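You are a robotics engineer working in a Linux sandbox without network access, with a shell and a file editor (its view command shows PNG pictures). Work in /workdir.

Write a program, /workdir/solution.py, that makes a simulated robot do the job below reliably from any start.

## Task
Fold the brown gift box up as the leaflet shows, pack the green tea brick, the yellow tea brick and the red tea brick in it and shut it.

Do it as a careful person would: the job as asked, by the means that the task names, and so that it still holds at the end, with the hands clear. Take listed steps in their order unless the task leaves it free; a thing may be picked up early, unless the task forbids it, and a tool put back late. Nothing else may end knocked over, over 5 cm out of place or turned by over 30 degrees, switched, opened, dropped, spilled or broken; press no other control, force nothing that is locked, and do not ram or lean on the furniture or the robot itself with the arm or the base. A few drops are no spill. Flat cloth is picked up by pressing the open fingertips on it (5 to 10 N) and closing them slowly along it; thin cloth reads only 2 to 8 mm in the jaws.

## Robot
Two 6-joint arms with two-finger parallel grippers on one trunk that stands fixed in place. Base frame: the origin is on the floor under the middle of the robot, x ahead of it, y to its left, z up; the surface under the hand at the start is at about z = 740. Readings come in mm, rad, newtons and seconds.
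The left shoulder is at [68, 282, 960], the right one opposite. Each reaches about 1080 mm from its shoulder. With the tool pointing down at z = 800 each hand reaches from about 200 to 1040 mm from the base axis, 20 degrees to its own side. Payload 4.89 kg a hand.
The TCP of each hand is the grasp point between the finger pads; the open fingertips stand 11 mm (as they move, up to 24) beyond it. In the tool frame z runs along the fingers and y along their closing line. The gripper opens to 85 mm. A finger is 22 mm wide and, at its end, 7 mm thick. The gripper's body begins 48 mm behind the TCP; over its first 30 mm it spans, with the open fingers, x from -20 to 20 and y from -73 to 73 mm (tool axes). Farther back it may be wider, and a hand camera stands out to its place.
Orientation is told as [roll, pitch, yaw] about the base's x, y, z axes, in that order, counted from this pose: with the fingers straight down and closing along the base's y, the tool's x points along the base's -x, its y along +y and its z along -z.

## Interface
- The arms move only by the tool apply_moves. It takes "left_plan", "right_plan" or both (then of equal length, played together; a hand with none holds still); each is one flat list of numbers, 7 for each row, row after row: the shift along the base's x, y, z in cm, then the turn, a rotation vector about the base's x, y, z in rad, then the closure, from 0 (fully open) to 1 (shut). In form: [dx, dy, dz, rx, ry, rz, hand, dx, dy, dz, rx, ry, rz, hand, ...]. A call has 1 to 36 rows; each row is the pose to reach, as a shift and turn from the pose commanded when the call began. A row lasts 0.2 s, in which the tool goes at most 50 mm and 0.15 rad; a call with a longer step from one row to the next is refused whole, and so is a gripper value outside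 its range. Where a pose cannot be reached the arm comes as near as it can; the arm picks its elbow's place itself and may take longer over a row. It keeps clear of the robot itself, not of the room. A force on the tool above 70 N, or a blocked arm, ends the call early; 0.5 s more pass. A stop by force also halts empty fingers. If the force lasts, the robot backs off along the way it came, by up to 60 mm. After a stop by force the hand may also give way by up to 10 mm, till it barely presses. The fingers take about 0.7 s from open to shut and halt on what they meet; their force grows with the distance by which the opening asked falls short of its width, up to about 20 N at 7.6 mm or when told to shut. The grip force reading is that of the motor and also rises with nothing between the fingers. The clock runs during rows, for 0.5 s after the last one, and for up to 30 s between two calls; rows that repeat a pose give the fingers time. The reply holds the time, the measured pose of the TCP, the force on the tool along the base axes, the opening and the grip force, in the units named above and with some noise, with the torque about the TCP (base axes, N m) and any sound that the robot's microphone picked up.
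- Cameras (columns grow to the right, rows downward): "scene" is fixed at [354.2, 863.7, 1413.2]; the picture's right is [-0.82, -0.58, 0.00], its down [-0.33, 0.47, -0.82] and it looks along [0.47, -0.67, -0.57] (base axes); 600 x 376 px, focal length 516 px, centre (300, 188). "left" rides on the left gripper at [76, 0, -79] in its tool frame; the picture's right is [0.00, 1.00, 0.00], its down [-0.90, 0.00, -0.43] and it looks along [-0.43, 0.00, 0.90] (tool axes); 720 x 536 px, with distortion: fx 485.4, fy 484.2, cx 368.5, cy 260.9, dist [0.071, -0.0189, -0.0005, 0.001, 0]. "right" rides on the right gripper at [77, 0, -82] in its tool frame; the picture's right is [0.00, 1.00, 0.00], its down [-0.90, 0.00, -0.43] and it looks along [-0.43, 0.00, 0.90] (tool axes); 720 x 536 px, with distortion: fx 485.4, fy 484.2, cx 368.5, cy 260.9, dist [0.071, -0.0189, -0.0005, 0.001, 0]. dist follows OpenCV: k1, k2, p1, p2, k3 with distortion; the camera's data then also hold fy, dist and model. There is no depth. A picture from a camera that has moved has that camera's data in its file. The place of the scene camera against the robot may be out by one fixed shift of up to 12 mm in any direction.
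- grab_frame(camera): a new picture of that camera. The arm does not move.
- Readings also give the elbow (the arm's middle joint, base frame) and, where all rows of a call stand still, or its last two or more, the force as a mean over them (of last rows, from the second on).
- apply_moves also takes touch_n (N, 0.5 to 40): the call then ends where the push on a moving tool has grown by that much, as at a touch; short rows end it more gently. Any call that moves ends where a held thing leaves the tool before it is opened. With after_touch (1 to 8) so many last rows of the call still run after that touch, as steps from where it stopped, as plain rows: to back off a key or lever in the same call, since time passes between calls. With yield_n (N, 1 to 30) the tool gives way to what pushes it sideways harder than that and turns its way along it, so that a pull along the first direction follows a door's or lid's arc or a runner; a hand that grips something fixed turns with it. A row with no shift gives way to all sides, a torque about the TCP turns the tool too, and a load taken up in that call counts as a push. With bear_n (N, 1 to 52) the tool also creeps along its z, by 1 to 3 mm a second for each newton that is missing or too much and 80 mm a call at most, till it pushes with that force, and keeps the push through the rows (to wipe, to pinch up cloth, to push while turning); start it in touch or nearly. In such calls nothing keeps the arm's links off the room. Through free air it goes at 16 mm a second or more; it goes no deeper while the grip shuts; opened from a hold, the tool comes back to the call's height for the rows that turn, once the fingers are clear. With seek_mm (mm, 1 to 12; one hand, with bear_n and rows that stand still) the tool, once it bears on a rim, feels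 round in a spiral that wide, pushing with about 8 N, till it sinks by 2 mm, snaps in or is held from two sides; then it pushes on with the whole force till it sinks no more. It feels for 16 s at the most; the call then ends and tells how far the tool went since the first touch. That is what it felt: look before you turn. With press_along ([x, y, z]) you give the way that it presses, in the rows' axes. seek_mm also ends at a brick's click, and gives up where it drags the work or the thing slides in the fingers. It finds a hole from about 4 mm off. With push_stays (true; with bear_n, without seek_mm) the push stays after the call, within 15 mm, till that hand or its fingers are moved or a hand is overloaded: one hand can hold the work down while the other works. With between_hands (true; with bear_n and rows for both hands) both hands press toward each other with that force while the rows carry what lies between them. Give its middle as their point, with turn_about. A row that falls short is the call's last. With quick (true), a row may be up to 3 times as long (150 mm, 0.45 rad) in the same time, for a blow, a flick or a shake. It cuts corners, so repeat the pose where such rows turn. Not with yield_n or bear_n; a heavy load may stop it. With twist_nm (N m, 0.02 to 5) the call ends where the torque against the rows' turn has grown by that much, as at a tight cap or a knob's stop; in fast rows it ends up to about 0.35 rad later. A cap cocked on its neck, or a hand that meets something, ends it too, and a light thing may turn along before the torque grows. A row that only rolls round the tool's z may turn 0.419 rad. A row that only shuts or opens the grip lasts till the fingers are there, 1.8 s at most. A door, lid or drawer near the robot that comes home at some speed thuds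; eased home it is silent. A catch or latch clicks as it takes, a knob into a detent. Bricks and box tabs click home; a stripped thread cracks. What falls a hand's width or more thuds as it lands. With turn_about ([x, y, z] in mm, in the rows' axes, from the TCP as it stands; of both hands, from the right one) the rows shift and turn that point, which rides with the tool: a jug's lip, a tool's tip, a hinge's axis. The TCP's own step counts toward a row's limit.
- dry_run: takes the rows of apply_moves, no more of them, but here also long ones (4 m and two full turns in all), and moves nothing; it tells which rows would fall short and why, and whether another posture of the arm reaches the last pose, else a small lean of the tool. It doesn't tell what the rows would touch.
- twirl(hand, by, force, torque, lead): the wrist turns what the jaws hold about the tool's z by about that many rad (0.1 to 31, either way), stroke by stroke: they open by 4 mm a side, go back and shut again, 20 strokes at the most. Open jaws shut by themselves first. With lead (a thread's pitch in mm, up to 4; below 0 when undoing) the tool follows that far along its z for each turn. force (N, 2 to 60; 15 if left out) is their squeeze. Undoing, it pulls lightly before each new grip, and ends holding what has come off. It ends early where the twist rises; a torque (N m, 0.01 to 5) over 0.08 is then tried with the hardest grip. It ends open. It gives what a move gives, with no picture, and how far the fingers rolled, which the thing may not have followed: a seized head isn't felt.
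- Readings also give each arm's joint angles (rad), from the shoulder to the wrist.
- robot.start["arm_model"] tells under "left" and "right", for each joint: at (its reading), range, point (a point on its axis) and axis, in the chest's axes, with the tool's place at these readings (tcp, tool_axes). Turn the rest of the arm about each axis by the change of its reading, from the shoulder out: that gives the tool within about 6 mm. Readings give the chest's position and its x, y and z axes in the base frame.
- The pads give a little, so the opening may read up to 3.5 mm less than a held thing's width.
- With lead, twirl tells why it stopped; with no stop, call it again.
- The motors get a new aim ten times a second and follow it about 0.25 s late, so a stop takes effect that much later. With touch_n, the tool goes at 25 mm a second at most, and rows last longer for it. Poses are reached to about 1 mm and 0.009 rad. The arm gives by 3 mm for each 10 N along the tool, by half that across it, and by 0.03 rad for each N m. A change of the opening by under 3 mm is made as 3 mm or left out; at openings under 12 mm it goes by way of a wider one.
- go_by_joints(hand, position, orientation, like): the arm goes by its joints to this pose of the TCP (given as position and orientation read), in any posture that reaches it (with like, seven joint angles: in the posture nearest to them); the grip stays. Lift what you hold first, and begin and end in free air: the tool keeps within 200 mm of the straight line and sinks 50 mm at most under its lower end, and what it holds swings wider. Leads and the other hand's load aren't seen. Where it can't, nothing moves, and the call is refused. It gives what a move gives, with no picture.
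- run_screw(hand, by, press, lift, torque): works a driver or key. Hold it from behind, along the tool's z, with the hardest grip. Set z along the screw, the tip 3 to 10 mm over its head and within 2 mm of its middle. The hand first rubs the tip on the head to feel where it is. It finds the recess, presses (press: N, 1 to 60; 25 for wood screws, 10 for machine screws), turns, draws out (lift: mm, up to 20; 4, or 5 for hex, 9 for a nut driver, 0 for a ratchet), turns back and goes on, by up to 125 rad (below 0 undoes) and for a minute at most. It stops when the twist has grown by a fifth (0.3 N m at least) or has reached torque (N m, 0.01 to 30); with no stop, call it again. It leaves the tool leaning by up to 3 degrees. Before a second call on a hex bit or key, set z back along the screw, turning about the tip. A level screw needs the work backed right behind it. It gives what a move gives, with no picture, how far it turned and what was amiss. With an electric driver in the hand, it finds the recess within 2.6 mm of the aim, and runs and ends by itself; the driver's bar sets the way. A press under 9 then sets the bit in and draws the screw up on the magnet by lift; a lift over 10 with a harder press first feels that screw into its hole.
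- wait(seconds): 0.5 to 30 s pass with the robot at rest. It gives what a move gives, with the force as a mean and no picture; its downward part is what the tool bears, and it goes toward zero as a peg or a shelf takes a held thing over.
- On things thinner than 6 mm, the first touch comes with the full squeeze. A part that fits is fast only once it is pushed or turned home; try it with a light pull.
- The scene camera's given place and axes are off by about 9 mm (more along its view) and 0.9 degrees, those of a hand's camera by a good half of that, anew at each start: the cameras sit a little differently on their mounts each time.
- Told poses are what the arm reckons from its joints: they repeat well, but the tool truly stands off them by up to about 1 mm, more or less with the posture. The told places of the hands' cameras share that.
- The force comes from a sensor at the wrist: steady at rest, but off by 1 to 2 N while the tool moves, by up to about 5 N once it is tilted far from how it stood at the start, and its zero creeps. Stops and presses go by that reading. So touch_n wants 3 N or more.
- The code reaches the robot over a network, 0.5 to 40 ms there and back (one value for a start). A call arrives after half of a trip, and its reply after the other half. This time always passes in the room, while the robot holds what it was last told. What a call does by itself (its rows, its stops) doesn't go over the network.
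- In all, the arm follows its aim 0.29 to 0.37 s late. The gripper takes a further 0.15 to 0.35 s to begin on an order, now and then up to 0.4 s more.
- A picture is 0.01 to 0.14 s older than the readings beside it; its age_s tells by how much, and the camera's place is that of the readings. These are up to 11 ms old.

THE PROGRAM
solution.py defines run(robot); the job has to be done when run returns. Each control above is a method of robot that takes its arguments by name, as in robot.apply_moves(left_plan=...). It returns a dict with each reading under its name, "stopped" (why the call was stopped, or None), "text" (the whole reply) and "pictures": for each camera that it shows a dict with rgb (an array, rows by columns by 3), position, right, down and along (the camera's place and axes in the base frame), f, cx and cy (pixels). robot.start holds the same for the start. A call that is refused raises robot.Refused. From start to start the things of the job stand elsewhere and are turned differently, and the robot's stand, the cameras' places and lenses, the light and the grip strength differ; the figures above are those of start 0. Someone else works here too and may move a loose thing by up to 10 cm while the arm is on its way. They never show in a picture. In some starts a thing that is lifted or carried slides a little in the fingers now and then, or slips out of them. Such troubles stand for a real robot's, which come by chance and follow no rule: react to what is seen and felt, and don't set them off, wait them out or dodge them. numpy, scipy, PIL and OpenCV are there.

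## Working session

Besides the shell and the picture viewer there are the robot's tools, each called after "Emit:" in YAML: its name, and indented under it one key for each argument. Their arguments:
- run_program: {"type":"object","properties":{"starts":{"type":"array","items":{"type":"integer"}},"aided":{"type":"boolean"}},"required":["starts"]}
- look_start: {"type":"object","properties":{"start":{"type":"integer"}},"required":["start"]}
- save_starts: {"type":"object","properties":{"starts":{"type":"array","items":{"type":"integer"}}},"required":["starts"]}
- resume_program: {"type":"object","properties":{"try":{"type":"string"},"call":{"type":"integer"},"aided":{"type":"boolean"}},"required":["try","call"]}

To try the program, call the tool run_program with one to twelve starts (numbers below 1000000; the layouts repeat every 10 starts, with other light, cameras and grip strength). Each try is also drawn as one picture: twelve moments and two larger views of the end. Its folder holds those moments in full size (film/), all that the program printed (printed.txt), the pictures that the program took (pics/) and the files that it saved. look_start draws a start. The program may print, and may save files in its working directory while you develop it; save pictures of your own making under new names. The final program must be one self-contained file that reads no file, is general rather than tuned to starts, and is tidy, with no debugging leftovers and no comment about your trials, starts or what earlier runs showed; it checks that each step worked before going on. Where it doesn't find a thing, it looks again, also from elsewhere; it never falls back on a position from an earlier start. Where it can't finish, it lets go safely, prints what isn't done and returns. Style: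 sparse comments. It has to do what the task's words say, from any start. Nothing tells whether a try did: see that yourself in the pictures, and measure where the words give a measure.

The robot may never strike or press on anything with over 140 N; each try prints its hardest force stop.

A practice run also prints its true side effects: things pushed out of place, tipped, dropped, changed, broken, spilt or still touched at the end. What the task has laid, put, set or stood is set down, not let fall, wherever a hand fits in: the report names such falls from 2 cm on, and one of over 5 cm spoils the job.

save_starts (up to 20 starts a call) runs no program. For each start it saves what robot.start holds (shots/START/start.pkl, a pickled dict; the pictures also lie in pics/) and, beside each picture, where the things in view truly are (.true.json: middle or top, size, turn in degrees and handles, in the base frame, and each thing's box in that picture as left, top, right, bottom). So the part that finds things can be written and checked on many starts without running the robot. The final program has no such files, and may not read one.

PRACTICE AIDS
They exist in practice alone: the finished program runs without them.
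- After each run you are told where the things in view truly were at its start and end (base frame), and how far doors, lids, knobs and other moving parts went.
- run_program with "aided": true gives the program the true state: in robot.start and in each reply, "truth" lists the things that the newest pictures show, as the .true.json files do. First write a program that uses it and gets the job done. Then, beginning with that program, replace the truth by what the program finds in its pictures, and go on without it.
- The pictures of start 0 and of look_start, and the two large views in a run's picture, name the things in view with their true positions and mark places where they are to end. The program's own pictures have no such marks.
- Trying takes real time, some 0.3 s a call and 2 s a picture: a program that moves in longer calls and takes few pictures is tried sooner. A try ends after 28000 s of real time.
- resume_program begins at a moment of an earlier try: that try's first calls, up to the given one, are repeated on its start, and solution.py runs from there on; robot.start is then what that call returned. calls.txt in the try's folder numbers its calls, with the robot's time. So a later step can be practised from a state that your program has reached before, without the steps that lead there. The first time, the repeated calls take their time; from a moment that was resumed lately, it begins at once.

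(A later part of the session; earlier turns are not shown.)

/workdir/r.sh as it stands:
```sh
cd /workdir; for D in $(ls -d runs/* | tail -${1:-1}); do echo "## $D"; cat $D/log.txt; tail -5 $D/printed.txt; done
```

Emit:
run_program:
  starts: [0,1,2,3]
  aided: true

```text
start 0: the program ran to its end; ended at 435 s after 142 calls; force stops 0; side effects: gift box front is still touched; gift box inner is still touched; picture: runs/034_start0/film.png
truly, at the start (base frame, mm): brown gift box middle [776.0, 100.0, 741.0], turned -113.0 degrees; tea brick middle [710.0, -158.0, 749.0], turned -48.0 degrees; brown gift box inside top [778.0, 99.0, 743.0], turned -113.0 degrees; tea brick middle [834.0, -204.0, 749.0], turned 38.0 degrees; tea brick middle [638.0, 356.0, 749.0], turned 41.0 degrees; brown gift box inner wall middle [649.0, 154.0, 741.0], turned to 0.0 degrees (shut 90.0, open 0.0); brown gift box left front ear middle [737.0, 235.0, 741.0], turned to -0.0 degrees (shut 90.0, open 0.0); brown gift box wall top middle [673.0, 144.0, 741.0], turned to -0.0 degrees (shut 90.0, open 0.0); brown gift box front wall middle [696.0, 134.0, 741.0], turned to -0.0 degrees (shut 90.0, open 0.0); brown gift box right side middle [733.0, 0.0, 741.0], turned to 0.0 degrees (shut 90.0, open 0.0); brown gift box right back ear middle [813.0, -34.0, 741.0], turned to 0.0 degrees (shut 90.0, open 0.0); brown gift box right front ear middle [651.0, 35.0, 741.0], turned to -0.0 degrees (shut 90.0, open 0.0); brown gift box left side middle [819.0, 200.0, 741.0], turned to 0.0 degrees (shut 90.0, open 0.0); brown gift box right lid wing middle [895.0, -58.0, 741.0], turned to 0.0 degrees (shut 90.0, open 0.0); brown gift box back wall middle [856.0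, 66.0, 741.0], turned to -0.0 degrees (shut 90.0, open 0.0); brown gift box lid middle [931.0, 34.0, 741.0], turned to -0.0 degrees (shut 90.0, open 0.0)
truly, at the end (base frame, mm): brown gift box middle [547.0, -156.0, 956.0], turned 177.0 degrees; tea brick middle [706.0, -370.0, 749.0], turned -90.0 degrees; brown gift box inside top [547.0, -159.0, 957.0], turned 177.0 degrees; tea brick middle [806.0, -409.0, 749.0], turned 0.0 degrees; tea brick middle [638.0, 356.0, 749.0], turned 41.0 degrees; brown gift box wall top middle [532.0, -118.0, 1020.0], turned to 66.4 degrees (shut 90.0, open 0.0); brown gift box inner wall middle [537.0, -113.0, 1000.0], turned to 113.4 degrees (shut 90.0, open 0.0); brown gift box front wall middle [538.0, -106.0, 1000.0], turned to 90.2 degrees (shut 90.0, open 0.0); brown gift box left side middle [625.0, -170.0, 1000.0], turned to 89.2 degrees (shut 90.0, open 0.0); brown gift box right side middle [458.0, -160.0, 953.0], turned to 89.3 degrees (shut 90.0, open 0.0); brown gift box left back ear middle [603.0, -225.0, 969.0], turned to 87.7 degrees (shut 90.0, open 0.0); brown gift box back wall middle [552.0, -237.0, 923.0], turned to -0.7 degrees (shut 90.0, open 0.0)
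truly, parts that move: brown gift box inner wall turns from 90 (shut) to 0 (open) degrees: 0 at the start, 0 to 113.5 on the way, 113.4 at the end; brown gift box left front ear turns from 90 (shut) to 0 (open) degrees: -0 at the start, -26.1 to 132.2 on the way, 89.7 at the end; brown gift box wall top turns from 90 (shut) to 0 (open) degrees: -0 at the start, -0 to 70.8 on the way, 66.4 at the end; brown gift box front wall turns from 90 (shut) to 0 (open) degrees: -0 at the start, -0.1 to 92.9 on the way, 90.2 at the end; brown gift box right side turns from 90 (shut) to 0 (open) degrees: 0 at the start, 0 to 145.9 on the way, 89.3 at the end; brown gift box right back ear turns from 90 (shut) to 0 (open) degrees: 0 at the start, -27.8 to 148.6 on the way, 87.7 at the end; brown gift box right front ear turns from 90 (shut) to 0 (open) degrees: -0 at the start, -27.8 to 130.1 on the way, 89.7 at the end; brown gift box left side turns from 90 (shut) to 0 (open) degrees: 0 at the start, 0 to 145.3 on the way, 89.2 at the end

start 1: the program ran to its end; ended at 917 s after 299 calls; force stops 0; side effects: none; picture: runs/034_start1/film.png
truly, at the start (base frame, mm): brown gift box middle [766.0, -71.0, 741.0], turned -62.0 degrees; tea brick middle [890.0, -291.0, 749.0], turned 43.0 degrees; brown gift box inside top [768.0, -70.0, 743.0], turned -62.0 degrees; tea brick middle [1066.0, -199.0, 749.0], turned -117.0 degrees; tea brick middle [855.0, 220.0, 749.0], turned 92.0 degrees; brown gift box left back ear middle [791.0, 66.0, 741.0], turned to 0.0 degrees (shut 90.0, open 0.0); brown gift box left side middle [715.0, 26.0, 741.0], turned to 0.0 degrees (shut 90.0, open 0.0); brown gift box left lid wing middle [871.0, 97.0, 741.0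], turned to 0.0 degrees (shut 90.0, open 0.0); brown gift box left front ear middle [636.0, -16.0, 741.0], turned to -0.0 degrees (shut 90.0, open 0.0); brown gift box right front ear middle [739.0, -209.0, 741.0], turned to -0.0 degrees (shut 90.0, open 0.0); brown gift box inner wall middle [644.0, -135.0, 741.0], turned to -0.0 degrees (shut 90.0, open 0.0); brown gift box wall top middle [667.0, -124.0, 741.0], turned to -0.0 degrees (shut 90.0, open 0.0); brown gift box back wall middle [843.0, -30.0, 741.0], turned to -0.0 degrees (shut 90.0, open 0.0); brown gift box front wall middle [690.0, -111.0, 741.0], turned to -0.0 degrees (shut 90.0, open 0.0); brown gift box lid middle [915.0, 8.0, 741.0], turned to -0.0 degrees (shut 90.0, open 0.0); brown gift box lid flap middle [983.0, 45.0, 741.0], turned to 0.0 degrees (shut 90.0, open 0.0)
truly, at the end (base frame, mm): brown gift box middle [731.0, 5.0, 741.0], turned -180.0 degrees; brown gift box right back ear middle [670.0, -56.0, 764.0], turned to 89.4 degrees (shut 90.0, open 0.0); brown gift box right front ear middle [673.0, 65.0, 764.0], turned to 89.6 degrees (shut 90.0, open 0.0); brown gift box right lid wing middle [653.0, 0.0, 771.0], turned to 102.6 degrees (shut 90.0, open 0.0); brown gift box wall top middle [731.0, 66.0, 787.0], turned to 78.8 degrees (shut 90.0, open 0.0); brown gift box right side middle [644.0, 4.0, 764.0], turned to 89.1 degrees (shut 90.0, open 0.0); brown gift box lid flap middle [731.0, 58.0, 769.0], turned to 87.2 degrees (shut 90.0, open 0.0); brown gift box lid middle [731.0, -2.0, 787.0], turned to 92.3 degrees (shut 90.0, open 0.0); brown gift box front wall middle [731.0, 69.0, 764.0], turned to 89.5 degrees (shut 90.0, open 0.0); brown gift box inner wall middle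 [731.0, 62.0, 766.0], turned to 100.1 degrees (shut 90.0, open 0.0); brown gift box back wall middle [731.0, -60.0, 764.0], turned to 87.2 degrees (shut 90.0, open 0.0); brown gift box left side middle [818.0, 5.0, 764.0], turned to 89.1 degrees (shut 90.0, open 0.0)
truly, parts that move: brown gift box left back ear turns from 90 (shut) to 0 (open) degrees: 0 at the start, -25.4 to 147.5 on the way, 89.3 at the end; brown gift box left side turns from 90 (shut) to 0 (open) degrees: 0 at the start, 0 to 145 on the way, 89.1 at the end; brown gift box left lid wing turns from 90 (shut) to 0 (open) degrees: 0 at the start, 0 to 168.3 on the way, 100.3 at the end; brown gift box left front ear turns from 90 (shut) to 0 (open) degrees: -0 at the start, -25.4 to 132 on the way, 89.6 at the end; brown gift box right front ear turns from 90 (shut) to 0 (open) degrees: -0 at the start, -27.9 to 129 on the way, 89.6 at the end; brown gift box inner wall turns from 90 (shut) to 0 (open) degrees: -0 at the start, -0 to 109.4 on the way, 100.1 at the end; brown gift box wall top turns from 90 (shut) to 0 (open) degrees: -0 at the start, -0 to 80.8 on the way, 78.8 at the end; brown gift box back wall turns from 90 (shut) to 0 (open) degrees: -0 at the start, -0.4 to 90.6 on the way, 87.2 at the end

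start 2: the program ran to its end; ended at 452 s after 137 calls; force stops 1, the hardest at 80 N; side effects: gift box front is still touched; gift box inner is still touched; picture: runs/034_start2/film.png
truly, at the start (base frame, mm): brown gift box middle [828.0, 2.0, 741.0], turned 4.0 degrees; tea brick middle [796.0, -297.0, 749.0], turned -111.0 degrees; brown gift box inside top [828.0, 3.0, 743.0], turned 4.0 degrees; tea brick middle [626.0, -77.0, 749.0], turned 127.0 degrees; tea brick middle [840.0, 342.0, 749.0], turned -61.0 degrees; brown gift box left front ear middle [726.0, -96.0, 741.0], turned to -0.0 degrees (shut 90.0, open 0.0); brown gift box lid flap middle [809.0, 246.0, 741.0], turned to 0.0 degrees (shut 90.0, open 0.0); brown gift box inner wall middle [838.0, -136.0, 741.0], turned to 0.0 degrees (shut 90.0, open 0.0); brown gift box left lid wing middle [716.0, 164.0, 741.0], turned to 0.0 degrees (shut 90.0, open 0.0); brown gift box wall top middle [836.0, -111.0, 741.0], turned to -0.0 degrees (shut 90.0, open 0.0); brown gift box front wall middle [834.0, -85.0, 741.0], turned to -0.0 degrees (shut 90.0, open 0.0); brown gift box lid middle [815.0, 169.0, 741.0], turned to -0.0 degrees (shut 90.0, open 0.0); brown gift box left side middle [719.0, -7.0, 741.0], turned to 0.0 degrees (shut 90.0, open 0.0); brown gift box left back ear middle [713.0, 79.0, 741.0], turned to 0.0 degrees (shut 90.0, open 0.0); brown gift box right lid wing middle [913.0, 180.0, 741.0], turned to 0.0 degrees (shut 90.0, open 0.0); brown gift box back wall middle [821.0, 88.0, 741.0], turned to -0.0 degrees (shut 90.0, open 0.0)
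truly, at the end (base frame, mm): brown gift box middle [573.0, -79.0, 932.0], turned -142.0 degrees; tea brick middle [796.0, -297.0, 749.0], turned -111.0 degrees; brown gift box inside top [574.0, -81.0, 932.0], turned -142.0 degrees; tea brick middle [705.0, -369.0, 749.0], turned 90.0 degrees; tea brick middle [840.0, 342.0, 749.0], turned -61.0 degrees; brown gift box right front ear middle [549.0, -64.0, 1015.0], turned to 88.9 degrees (shut 90.0, open 0.0); brown gift box wall top middle [604.0, -38.0, 997.0], turned to 43.5 degrees (shut 90.0, open 0.0); brown gift box front wall middle [585.0, -31.0, 983.0], turned to 82.1 degrees (shut 90.0, open 0.0); brown gift box inner wall middle [599.0, -52.0, 980.0], turned to 85.3 degrees (shut 90.0, open 0.0); brown gift box right side middle [535.0, -128.0, 997.0], turned to 88.1 degrees (shut 90.0, open 0.0); brown gift box left front ear middle [623.0, -7.0, 944.0], turned to 88.8 degrees (shut 90.0, open 0.0); brown gift box right back ear middle [557.0, -167.0, 947.0], turned to 86.4 degrees (shut 90.0, open 0.0); brown gift box left side middle [646.0, -43.0, 892.0], turned to 87.6 degrees (shut 90.0, open 0.0); brown gift box left back ear middle [635.0, -107.0, 872.0], turned to 86.2 degrees (shut 90.0, open 0.0); brown gift box back wall middle [580.0, -150.0, 882.0], turned to -0.4 degrees (shut 90.0, open 0.0); brown gift box lid middle [586.0, -216.0, 835.0], turned to -0.3 degrees (shut 90.0, open 0.0)
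truly, parts that move: brown gift box left front ear turns from 90 (shut) to 0 (open) degrees: -0 at the start, -25.7 to 132.5 on the way, 88.8 at the end; brown gift box lid flap turns from 90 (shut) to 0 (open) degrees: 0 at the start, 0 to 0 on the way, 0 at the end; brown gift box inner wall turns from 90 (shut) to 0 (open) degrees: 0 at the start, 0 to 114.3 on the way, 85.3 at the end; brown gift box left lid wing turns from 90 (shut) to 0 (open) degrees: 0 at the start, 0 to 0.1 on the way, 0.1 at the end; brown gift box wall top turns from 90 (shut) to 0 (open) degrees: -0 at the start, -0 to 69.6 on the way, 43.5 at the end; brown gift box front wall turns from 90 (shut) to 0 (open) degrees: -0 at the start, -0.1 to 92.9 on the way, 82.1 at the end; brown gift box lid turns from 90 (shut) to 0 (open) degrees: -0 at the start, -0.3 to 0.5 on the way, -0.3 at the end; brown gift box left side turns from 90 (shut) to 0 (open) degrees: 0 at the start, 0 to 145.1 on the way, 87.6 at the end

start 3: the program ran to its end; ended at 424 s after 133 calls; force stops 1, the hardest at 80 N; side effects: gift box on the floor; picture: runs/034_start3/film.png
truly, at the start (base frame, mm): brown gift box middle [765.0, -35.0, 741.0], turned -103.0 degrees; tea brick middle [724.0, -254.0, 749.0], turned 126.0 degrees; brown gift box inside top [767.0, -35.0, 743.0], turned -103.0 degrees; tea brick middle [1018.0, -207.0, 749.0], turned -94.0 degrees; tea brick middle [838.0, 320.0, 749.0], turned 35.0 degrees; brown gift box right front ear middle [654.0, -121.0, 741.0], turned to -0.0 degrees (shut 90.0, open 0.0); brown gift box right side middle [741.0, -141.0, 741.0], turned to 0.0 degrees (shut 90.0, open 0.0); brown gift box left front ear middle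 [702.0, 91.0, 741.0], turned to -0.0 degrees (shut 90.0, open 0.0); brown gift box right back ear middle [826.0, -160.0, 741.0], turned to 0.0 degrees (shut 90.0, open 0.0); brown gift box inner wall middle [631.0, -4.0, 741.0], turned to -0.0 degrees (shut 90.0, open 0.0); brown gift box wall top middle [655.0, -10.0, 741.0], turned to -0.0 degrees (shut 90.0, open 0.0); brown gift box left side middle [789.0, 72.0, 741.0], turned to 0.0 degrees (shut 90.0, open 0.0); brown gift box front wall middle [681.0, -16.0, 741.0], turned to -0.0 degrees (shut 90.0, open 0.0); brown gift box right lid wing middle [911.0, -168.0, 741.0], turned to 0.0 degrees (shut 90.0, open 0.0); brown gift box left back ear middle [873.0, 53.0, 741.0], turned to 0.0 degrees (shut 90.0, open 0.0)
truly, at the end (base frame, mm): brown gift box middle [631.0, -57.0, 911.0], turned -127.0 degrees; tea brick middle [754.0, -371.0, 749.0], turned 90.0 degrees; brown gift box inside top [633.0, -58.0, 911.0], turned -127.0 degrees; tea brick middle [854.0, -372.0, 749.0], turned -90.0 degrees; tea brick middle [838.0, 320.0, 749.0], turned 35.0 degrees; brown gift box wall top middle [624.0, -28.0, 992.0], turned to 41.7 degrees (shut 90.0, open 0.0); brown gift box inner wall middle [633.0, -40.0, 975.0], turned to 79.4 degrees (shut 90.0, open 0.0); brown gift box front wall middle [610.0, -23.0, 972.0], turned to 77.1 degrees (shut 90.0, open 0.0); brown gift box right front ear middle [580.0, -74.0, 981.0], turned to 88.4 degrees (shut 90.0, open 0.0); brown gift box left front ear middle [649.0, 18.0, 955.0], turned to 88.3 degrees (shut 90.0, open 0.0); brown gift box right side middle [595.0, -131.0, 947.0], turned to 88.1 degrees (shut 90.0, open 0.0); brown gift box left side middle [697.0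, 6.0, 908.0], turned to 87.4 degrees (shut 90.0, open 0.0); brown gift box right back ear middle [641.0, -146.0, 902.0], turned to 89.0 degrees (shut 90.0, open 0.0); brown gift box left back ear middle [715.0, -50.0, 874.0], turned to 86.1 degrees (shut 90.0, open 0.0); brown gift box back wall middle [677.0, -106.0, 856.0], turned to 2.7 degrees (shut 90.0, open 0.0); brown gift box lid middle [723.0, -154.0, 809.0], turned to 3.2 degrees (shut 90.0, open 0.0)
truly, parts that move: brown gift box right front ear turns from 90 (shut) to 0 (open) degrees: -0 at the start, -25.8 to 131.7 on the way, 88.4 at the end; brown gift box right side turns from 90 (shut) to 0 (open) degrees: 0 at the start, 0 to 145.2 on the way, 88.1 at the end; brown gift box left front ear turns from 90 (shut) to 0 (open) degrees: -0 at the start, -26.9 to 129.6 on the way, 88.3 at the end; brown gift box right back ear turns from 90 (shut) to 0 (open) degrees: 0 at the start, -25.7 to 151.2 on the way, 89 at the end; brown gift box inner wall turns from 90 (shut) to 0 (open) degrees: -0 at the start, -0 to 113.3 on the way, 79.4 at the end; brown gift box wall top turns from 90 (shut) to 0 (open) degrees: -0 at the start, -0 to 72.5 on the way, 41.7 at the end; brown gift box left side turns from 90 (shut) to 0 (open) degrees: 0 at the start, 0 to 145.6 on the way, 87.4 at the end; brown gift box front wall turns from 90 (shut) to 0 (open) degrees: -0 at the start, -0 to 93 on the way, 77.1 at the end
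```

```bash
cd /workdir; sh r.sh 4 | cut -c1-210
```

```text
## runs/034_start0
== 0 survey from call 0
  [24] fit q0.97 [776.1 100.3 -23.1] err[ 0.1  0.3 -0.1]  [  5.2  -5.3 -15.5  -0.   -0.    0.5] [ 0.9  3.6 -9.   0.  -0.4  0.7]
== 1 clear_bricks from call 24 edge 575.9 0.1
== 2 line_up from call 48
  [55] fit q0.98 [671.   15.9  -6.4] err[ 1.   0.9 -0.4] 
  [62] fit q0.99 [610.8   3.   -2.1] err[ 0.8 -0.  -0.1] 
  [69] fit q0.99 [601.9   0.3  -0.4] err[1.9 0.3 0.6] 
== 3 fold_sides from call 69
  [86] fit q1.00 [604.3   1.1  -0.6] err[0.3 1.1 0.4] LS=88 RS=87 LBE=-12 LFE=-11 RBE=-13 RFE=-13 | LBE=-12 LFE=-12 LS=87 RBE=-13 RFE=-13 RS=87
== 4 fold_ears from call 86
  [113] fit q0.99 [606.9   1.3  -0.6] err[0.9 1.3 0.4] LS=85 RS=84 LBE=90 LFE=78 RBE=94 RFE=73 | LBE=88 LFE=77 LS=83 RBE=88 RFE=76 RS=85
== 5 fold_front from call 113
  [127] STOP stopped in row 3 (right hand): the held thing left the tool; the commanded pose is now the measured one
  [136] fit q0.28 [486.1  69.9 -88.2] err[-131.9  228.9    1.8] FW=90 WT=88 | BW=-1 FW=90 IW=113 LBE=88 LFE=90 LS=89 RBE=88 RFE=90 RS=89 WT=66
  [136] fit q0.30 [479.9  84.9 -96.6] err[-138.1  243.9   -6.6] FW=98 WT=88 | BW=-1 FW=90 IW=113 LBE=88 LFE=90 LS=89 RBE=88 RFE=90 RS=89 WT=66
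  [139] fit q0.07 [ 523.2 -131.   -34.6] err[-58.8  27.   57.4] FW=90 WT=88 | BW=-1 FW=90 IW=113 LBE=88 LFE=90 LS=89 RBE=88 RFE=90 RS=89 WT=66
  [139] fit q0.11 [ 533.5 -289.4  -32.6] err[ -48.5 -131.4   59.4] FW=81 WT=88 | BW=-1 FW=90 IW=113 LBE=88 LFE=90 LS=89 RBE=88 RFE=90 RS=89 WT=66
  [142] fit q0.29 [ 498.9  -78.9 -174.2] err[-48.1  77.1 -81.2] FW=105 WT=107 | BW=-1 FW=90 IW=113 LBE=88 LFE=90 LS=89 RBE=88 RFE=90 RS=89 WT=66
  [142] fit q0.46 [ 494.8  -60.  -180.3] err[-52.2  96.  -87.3] FW=95 WT=97 | BW=-1 FW=90 IW=113 LBE=88 LFE=90 LS=89 RBE=88 RFE=90 RS=89 WT=66
FAILED 142 Trouble('the box is not in the shape that it should have') look:618 < look:1152 < fold_front:880 < run:1179
## runs/034_start1
== 0 survey from call 0
  [24] fit q0.96 [765.8 -70.2  28.1] err[-0.2  0.8  0.1]  [-0.7 -2.3  0.1  0.1 -0.2  0.4] [-0.8 -1.4  2.8  0.1 -0.5 -0.1]
== 1 clear_bricks from call 24 edge 624.9 0.2
== 2 line_up from call 60
  [67] fit q1.00 [711.5 -11.8   6.4] err[0.5 1.2 0.4] 
  [74] fit q0.99 [657.9  -2.3   2.3] err[0.9 0.7 0.3] 
  [81] fit q0.99 [650.9   0.1   0.8] err[-0.1  1.1 -0.2] 
== 3 fold_sides from call 81
  [98] fit q0.99 [653.7   0.9   0.2] err[0.7 0.9 0.2] LS=87 RS=86 LBE=-11 LFE=-8 RBE=-13 RFE=-12 | LBE=-12 LFE=-12 LS=86 RBE=-13 RFE=-13 RS=87
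== 4 fold_ears from call 98
  [125] fit q1.00 [656.3   0.6   0.2] err[0.3 1.6 0.2] LS=83 RS=84 LBE=88 LFE=78 RBE=94 RFE=71 | LBE=88 LFE=77 LS=82 RBE=88 RFE=76 RS=85
== 5 fold_front from call 125
  [147] fit q0.95 [657.2   0.7   0.2] err[0.2 0.7 0.2] FW=90 WT=87 | FW=90 IW=108 LBE=88 LFE=90 LS=88 RBE=88 RFE=90 RS=88 WT=71
== 6 turn_round from call 147
  [159] fit q0.99 [ 788.6   16.7 -179.5] err[-0.4  0.7  0.5] BW=-0 | FW=90? IW=108 LBE=88 LFE=90 LS=88 RBE=88 RFE=90 RS=88 WT=71
== 7 click_tabs from call 159
  [161] TEXT ['heard: click, click']
== 8 raise_back from call 163
== 9 fold_lid from call 173
  [192] fit q1.00 [ 791.1   17.  -179.5] err[ 0.1  1.  -0.5] LW=103 RW=107 FL=60 BW=7 tilt=0 | BW=6 FW=89? IW=98? LBE=88 LFE=90? LW=101 LS=89 FL=59 RBE=88 RFE=90 RW=103 RS=89 WT=81
== 10 stand_lid from call 192
  [202] fit q0.94 [ 791.9   16.8 -179.5] err[ 0.9  0.8 -0.5] LW=99 RW=105 FL=58 BW=45 LID=2 | BW=47 FW=89? IW=98? LBE=88 LFE=90? LW=101 LS=89 LID=1 FL=59 RBE=88 RFE=90 RW=103 RS=89 WT=81
== 11 turn_sideways from call 202
  [213] fit q0.99 [730.   2. -90.] err[0. 1. 0.] LW=103 RW=106 FL=59 BW=46 LID=1 | BW=46 FW=90 IW=100 LBE=88? LFE=90? LW=101 LS=89? LID=1 FL=59 RBE=88 RFE=90 RW=103 RS=89 WT=79
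== 12 pack from call 213
  [235] fit q0.99 [730.    2.1 -90. ] err[-0.   1.1  0. ] BW=46 FL=59 | BW=46 FW=90 IW=100 LBE=88? LFE=90? LW=101 LS=89? FL=59 RBE=88 RFE=90 RW=103 RS=89 WT=79
  [257] fit q1.00 [730.1   2.  -89.9] err[0.1 1.  0.1] BW=46 FL=59 | BW=46 FW=90 IW=100 LBE=88? LFE=90? LW=101 LS=89? FL=59 RBE=88 RFE=90 RW=103 RS=89 WT=79
  [277] fit q1.00 [729.9   2.1 -89.9] err[-0.1  1.1  0.1] BW=46 FL=59 | BW=46 FW=90 IW=100 LBE=88? LFE=90? LW=101 LS=89? FL=59 RBE=88 RFE=90 RW=103 RS=89 WT=79
== 13 shut from call 277
  [284] STOP stopped in row 4 (right hand): the held thing left the tool; the commanded pose is now the measured one
  [299] fit q1.00 [731.    6.  -89.7] err[0.  1.  0.3] BW=85 LID=93 | BW=87 FW=90 IW=100 LBE=89? LFE=90 LW=100? LS=89? LID=92 FL=87 RBE=89 RFE=90 RW=103 RS=89 WT=79
END 299 975s BW=87 FW=90 IW=100 LBE=89? LFE=90 LW=100? LS=89? LID=92 FL=87 RBE=89 RFE=90 RW=103 RS=89 WT=79
## runs/034_start2
== 0 survey from call 0
  [24] fit q0.95 [828.7   1.9  94.3] err[ 0.7 -0.1  0.3]  [-3.2  0.4 -3.5 -0.   0.5 -0.1] [ 2.  -1.2  8.7  0.1  0.6 -0. ]
== 1 clear_bricks from call 24 edge 575.9 0.1
== 2 line_up from call 36
  [44] fit q0.92 [701.9 -42.6  50.5] err[ 0.9 -0.6 -0.5] 
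  [51] fit q0.97 [666.3 -13.6  12.8] err[ 1.3 -0.6 -0.2] 
  [58] fit q0.99 [609.8  -3.4   3.7] err[ 0.8 -0.4 -0.3] 
  [65] fit q1.00 [603.2  -0.7   1.3] err[ 1.2 -0.7  0.3] 
  [72] fit q1.00 [602.3   0.    1. ] err[ 1.3  0.  -0. ] 
== 3 fold_sides from call 72
  [89] fit q1.00 [604.6  -0.    0.7] err[ 0.6 -0.  -0.3] LS=88 RS=88 LBE=-13 LFE=-10 RBE=-13 RFE=-12 | LBE=-12 LFE=-12 LS=87 RBE=-13 RFE=-13 RS=87
== 4 fold_ears from call 89
  [116] fit q0.96 [606.3   0.4   0.6] err[ 1.3 -0.6 -0.4] LS=84 RS=85 LBE=91 LFE=77 RBE=91 RFE=75 | LBE=88 LFE=78 LS=82 RBE=88 RFE=77 RS=83
== 5 fold_front from call 116
  [129] STOP stopped in row 3 (right hand): the held thing left the tool; the commanded pose is now the measured one
  [137] STOP stopped in row 16 (left hand): the force on the tool passed its limit at 80 N (the readings are from after the
FAILED 137 Trouble('stopped in row 16 (left hand): the force on the tool passed its limit at 80 N (the readings are from after the stop); the commanded pose is now the measured one') move:154 < travel:176 < pic
## runs/034_start3
== 0 survey from call 0
  [24] fit q0.91 [765.1 -35.1 -12.6] err[ 0.1 -0.1  0.4]  [ 1.9 -8.5  6.4 -0.3  0.1  0.3] [ 2.1 -1.9 -9.4  0.2  0.2 -0.7]
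== 1 clear_bricks from call 24 edge 624.6 -0.2
== 2 line_up from call 48
  [55] fit q0.99 [666.7  -2.7  -2.9] err[ 0.7 -1.7  0.1] 
  [62] fit q0.99 [651.1  -0.1  -0.6] err[ 0.1 -1.1  0.4] 
  [69] fit q0.99 [649.8  -0.1  -0.3] err[-0.2 -1.1 -0.3] 
== 3 fold_sides from call 69
  [86] fit q0.99 [652.5  -0.2  -0.2] err[-0.5 -1.2 -0.2] LS=86 RS=86 LBE=-12 LFE=-11 RBE=-11 RFE=-9 | LBE=-13 LFE=-13 LS=87 RBE=-12 RFE=-12 RS=87
== 4 fold_ears from call 86
  [113] fit q0.99 [654.3  -0.5  -0.2] err[-0.7 -1.5 -0.2] LS=82 RS=83 LBE=93 LFE=72 RBE=90 RFE=78 | LBE=87 LFE=76 LS=83 RBE=90 RFE=77 RS=83
== 5 fold_front from call 113
  [133] STOP stopped in row 17 (left hand): the force on the tool passed its limit at 80 N (the readings are from after the
FAILED 133 Trouble('stopped in row 17 (left hand): the force on the tool passed its limit at 80 N (the readings are from after the stop); the commanded pose is now the measured one') move:154 < travel:176 < pic
```

```bash
cd /workdir; ls; wc -l src/*.py; cat mk.sh r.sh; cat src/a_arms.py src/b_model.py
```

```text
__pycache__
e1.py
ed.py
head.py
kin.py
lab.py
lib0.py
lib1.py
lib2.py
mk.sh
my
pics
r.sh
runs
shots
solution.py
src
start0
steps.py
t1.py
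t2.py
t3.py
view.py
vis0.py
  179 src/a_arms.py
   84 src/b_model.py
  247 src/c_sight.py
  587 src/d_job.py
   86 src/z_dev.py
 1183 total
#!/bin/sh
# mk.sh final | mk.sh dev [LAST] [run step]
cd /workdir
cat src/a_arms.py src/b_model.py src/c_sight.py src/d_job.py > solution.py
if [ "$1" = dev ]; then
  cat src/z_dev.py >> solution.py
  echo "LAST = ${2:-99}" >> solution.py
  if [ -n "$3" ]; then echo "RESUME = ('$3', $4)" >> solution.py; python3 -c "import pickle;print('resume at call',pickle.load(open('runs/$3/state$4.pkl','rb'))['n'])"; else echo "RESUME = None" >> solution.py; fi
fi
python3 -m py_compile solution.py
cd /workdir; for D in $(ls -d runs/* | tail -${1:-1}); do echo "## $D"; cat $D/log.txt; tail -5 $D/printed.txt; done
"""Folds the gift box, packs the three tea bricks and shuts the lid."""
import cv2
import numpy as np
from scipy.optimize import least_squares
from scipy.spatial.transform import Rotation

TABLE = 740.0
HANDS = ('left', 'right')
SIGN = {'left': 1, 'right': -1}
OTHER = {'left': 'right', 'right': 'left'}


class Trouble(Exception):
    """A step did not work."""


def turn(vector):
    return Rotation.from_rotvec(vector, degrees=True).as_matrix()


def unit(angle):
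    return np.array([np.cos(np.radians(angle)), np.sin(np.radians(angle))])


def flat_turn(angle):
    c, s = unit(angle)
    return np.array([[c, -s], [s, c]])


def wrap(angle, period=360):
    return (angle + period / 2) % period - period / 2


# A hand's pose is [x, y, z of the fingertips above the table, lean x, lean y, spin, opening].
# The lean tells where the wrist goes; at spin 0 the camera is on the robot's side.

def hand_pose(point, lean=(0, 0), spin=0, opening=0, corner=(0, 0, 0)):
    pose = np.r_[point, lean, spin, opening].astype(float)
    pose[:3] -= tool_axes(pose) @ corner
    return pose


def tool_axes(pose):
    return turn([-pose[4], pose[3], 0]) @ turn([0, 0, pose[5]]) @ np.diag([-1.0, 1, -1])


def tip_length(opening):
    return np.interp(opening, [0, 17, 34, 51, 68, 85], [24, 24.3, 23.3, 21.2, 17.4, 11.2])


def tcp(pose):
    return pose[:3] - tool_axes(pose)[:, 2] * tip_length(pose[6])


def at_height(pose, z):
    return np.r_[pose[:2], z, pose[3:]]


def backed(pose, way):
    return np.r_[pose[:3] - way * tool_axes(pose)[:, 2], pose[3:]]


def opened(pose, opening):
    return np.r_[pose[:6], opening]


def reachable(hand, pose):
    wrist = pose[:3] - 265 * tool_axes(pose)[:, 2]
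    return np.linalg.norm(wrist - [60, SIGN[hand] * 420, 960 - TABLE]) < 910


def first_reachable(hand, poses):
    poses = list(poses)
    return next((pose for pose in poses if reachable(hand, pose)), poses[-1])


def eased(hand, pose):
    """The pose, leaning toward the robot as far as its reach asks for."""
    return first_reachable(hand, (pose - np.r_[0, 0, 0, lean, 0, 0, 0] for lean in range(0, 41, 3)))


class Arms:
    def __init__(self, robot):
        self.robot = robot
        self.reply = robot.start
        self.clicks = 0
        self.pose = {hand: self.measured(hand) for hand in HANDS}

    def width(self, hand):
        return self.reply[hand + '_grip_width']

    def force(self, hand):
        return np.array(self.reply[hand + '_force'])

    def measured(self, hand, like=None):
        axes = Rotation.from_euler('xyz', self.reply[hand + '_orientation']).as_matrix()
        up = axes[:, 2]
        slant = max(np.hypot(*up[:2]), 1e-9)
        lean = up[:2] / slant * np.degrees(np.arctan2(slant, up[2]))
        rest = turn([-lean[1], lean[0], 0]).T @ axes
        spin = np.degrees(np.arctan2(rest[1, 0], rest[0, 0]))
        opening = min(self.width(hand), 85)
        if like is not None:
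            spin, opening = like[5] + wrap(spin - like[5]), like[6]
        tip = self.reply[hand + '_position'] - up * tip_length(opening) - [0, 0, TABLE]
        return np.r_[tip, lean, spin, opening]

    def plan(self, hand, poses):
        start, rows = self.pose[hand], []
        for pose in poses:
            spin = Rotation.from_matrix(tool_axes(pose) @ tool_axes(start).T).as_rotvec()
            rows += [*(tcp(pose) - tcp(start)) / 10, *spin, np.clip(1 - pose[6] / 85, 0, 1)]
        return [float(x) for x in rows]

    def rows(self, paths, step):
        paths = {h: p if isinstance(p, list) else [p] for h, p in paths.items()}
        rows, now = [], {h: self.pose[h] for h in paths}
        for i in range(max(map(len, paths.values()))):
            then = {h: p[min(i, len(p) - 1)] for h, p in paths.items()}
            count = 1
            for h in paths:
                change = then[h] - now[h]
                way, grip = np.linalg.norm(change[:3]), abs(change[6])
                angle = np.linalg.norm(change[3:5]) + abs(change[5])
                count = max(count, way / step, angle / 7, (way + 0.45 * angle + 0.4 * grip) / 48,
                            grip / min(25, 2 * step))
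            count = int(np.ceil(count))
            rows += [{h: now[h] + (then[h] - now[h]) * j / count for h in paths} for j in range(1, count + 1)]
            now = then
        return rows

    def move(self, paths, step=40, rest=1, touch=None):
        """Takes each hand through its poses. Returns False where a touch ended the move."""
        rows = self.rows(paths, step)
        rows += rows[-1:] * rest
        options = {'touch_n': touch} if touch else {}
        for _ in range(30):
            if not rows:
                return True
            part, rows = rows[:36], rows[36:]
            plans = {h + '_plan': self.plan(h, [row[h] for row in part]) for h in paths}
            self.take(self.robot.apply_moves(**plans, **options))
            self.pose.update(part[-1])
            stopped = self.reply['stopped']
            if stopped or 'out of reach' in self.reply['text']:
                self.pose.update({h: self.measured(h, self.pose[h]) for h in paths})
                if stopped and 'held thing' in stopped:
                    gaps = [sum(np.linalg.norm((row[h] - self.pose[h])[:6]) for h in paths) for row in part]
                    left = part[min(int(np.argmin(gaps)) + 1, len(part) - 1):]
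                    rows = self.rows({h: [row[h] for row in left] for h in paths}, step) + rows
                elif stopped and touch:
                    return False
                else:
                    raise Trouble(stopped or 'a pose was out of reach')
        raise Trouble('a move kept being stopped')

    def take(self, reply):
        self.reply = reply
        self.clicks += sum(line.count('click') for line in reply['text'].split('\n') if line.startswith('heard'))

    def wait(self, seconds):
        self.take(self.robot.wait(seconds=seconds))

    def lifted(self, hand, z):
        pose = self.pose[hand]
        return pose if pose[2] >= z else eased(hand, at_height(pose, z))

    def lift(self, z, *hands, step=40):
        self.move({h: self.lifted(h, z) for h in hands}, step)

    def travel(self, goals, z, rest=1):
        """Up, across at a height of at least z, and down."""
        paths = {}
        for h, goal in goals.items():
            paths[h] = [self.lifted(h, z), eased(h, at_height(goal, max(z, goal[2]))), goal]
        self.move(paths, rest=rest)

    def aside(self, hand):
        return hand_pose([600, SIGN[hand] * 400, 260])


# The blank in its own frame: x runs from the front wall to the lid, the origin is the middle of the floor.
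CARD = 1.4
FLOOR_X, FLOOR_Y, WALL, LID = 64.0, 86.5, 45.0, 119.0
WALL_TOP = WALL + 2 * CARD
BRICK = np.array([56.0, 40.0, 18.0])
LABEL = np.array([46.3, 28.7])


def make_panels():
    """name: (parent, point on the crease, axis of the crease, convex outline)"""
    def both(half):
        return half + [(x, -y) for x, y in half[::-1]]

    panels = {
        'floor': (None, (0, 0), (0, 1), both([(-64, 86.5), (64, 86.5)])),
        'front wall': ('floor', (-64, 0), (0, 1), both([(-109, 87.5), (-64, 86)])),
        'wall top': ('front wall', (-109, 0), (0, 1), both([(-115.4, 84), (-109, 84)])),
        'inner wall': ('wall top', (-115.4, 0), (0, 1), both([(-157.5, 81), (-115.4, 84)])),
        'back wall': ('floor', (64, 0), (0, -1), both([(64, 86.5), (109, 86.5)])),
        'lid': ('back wall', (109, 0), (0, -1), both([(109, 82.6), (228, 82.6)])),
        'flap': ('lid', (228, 0), (0, -1), both([(228, 77), (264.4, 66)]))}
    for name, s in SIGN.items():
        for part, parent, point, axis, outline in (
                ('side', 'floor', (0, 86.5), (s, 0), [(-61, 86.5), (-61, 131.5), (61, 131.5), (61, 86.5)]),
                ('front ear', name + ' side', (-60.7, 0), (0, 1),
                 [(-60.7, 89.5), (-117, 89.5), (-117, 120), (-98, 130), (-60.7, 130)]),
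                ('back ear', name + ' side', (60.7, 0), (0, -1),
                 [(60.7, 89.5), (112, 89.5), (112, 120), (93, 130), (60.7, 130)]),
                ('tab', 'inner wall', (-157.5, 0), (0, 1), [(-157.5, 30), (-160.6, 32), (-160.6, 63), (-157.5, 65)]),
                ('wing', 'lid', (0, 82.6), (s, 0),
                 [(114, 82.6), (118, 94), (130, 105), (143, 113), (155, 119), (206, 119), (221, 82.6)])):
            panels[f'{name} {part}'] = (parent, (point[0], s * point[1]), axis, [(x, s * y) for x, y in outline])
    return panels


PANELS = make_panels()
OUTLINES = [np.array(panel[3], float) for panel in PANELS.values()]
FLAT = {'x': 0.0, 'y': 0.0, 'yaw': 0.0, **{name: 0.0 for name in PANELS}}


def rim_points():
    """Points along the panels' rims: panel number, place, outward direction."""
    found = []
    for number, outline in enumerate(OUTLINES):
        for a, b in zip(outline, np.roll(outline, -1, 0)):
            length = np.linalg.norm(b - a)
            out = np.array([b[1] - a[1], a[0] - b[0]]) / length
            out *= np.sign(out @ (a - outline.mean(0)))
            count = int(length / 6)
            found += [(number, *(a + (b - a) * (i + 0.5) / count), *(b - a) / length, *out) for i in range(count)]
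    found = np.array(found)
    return found[:, 0].astype(int), found[:, 1:3], found[:, 3:5], found[:, 5:7]


RIM_PANEL, RIM_PLACE, RIM_ALONG, RIM_OUT = rim_points()


def panel_frames(state):
    """Axes and origins of all panels. The floor's angle tips the tray about its back crease."""
    frames = {None: (turn([0, 0, state['yaw']]), np.array([state['x'], state['y'], CARD]))}
    bends = turn([np.r_[panel[2], 0] * state[name] for name, panel in PANELS.items()])
    for (name, (parent, point, _, _)), bend in zip(PANELS.items(), bends):
        axes, origin = frames[parent]
        point = np.array([FLOOR_X if parent is None else point[0], point[1], 0])
        frames[name] = (axes @ bend, origin + axes @ (point - bend @ point))
    return np.array([frames[n][0] for n in PANELS]), np.array([frames[n][1] for n in PANELS])


def slabs(state):
    """The corners of each panel, on both of its faces."""
    return [np.vstack([outline @ axes[:, :2].T + origin + face * axes[:, 2] for face in (-CARD, CARD)])
            for outline, axes, origin in zip(OUTLINES, *panel_frames(state))]


def rim(state, index, face):
    axes, origins = panel_frames(state)
    panel = RIM_PANEL[index]
    return np.einsum('nij,nj->ni', axes[panel], np.c_[RIM_PLACE[index], face]) + origins[panel]


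def cuboid(xs, ys, zs):
    return np.array([(x, y, z) for x in xs for y in ys for z in zs], float)
```

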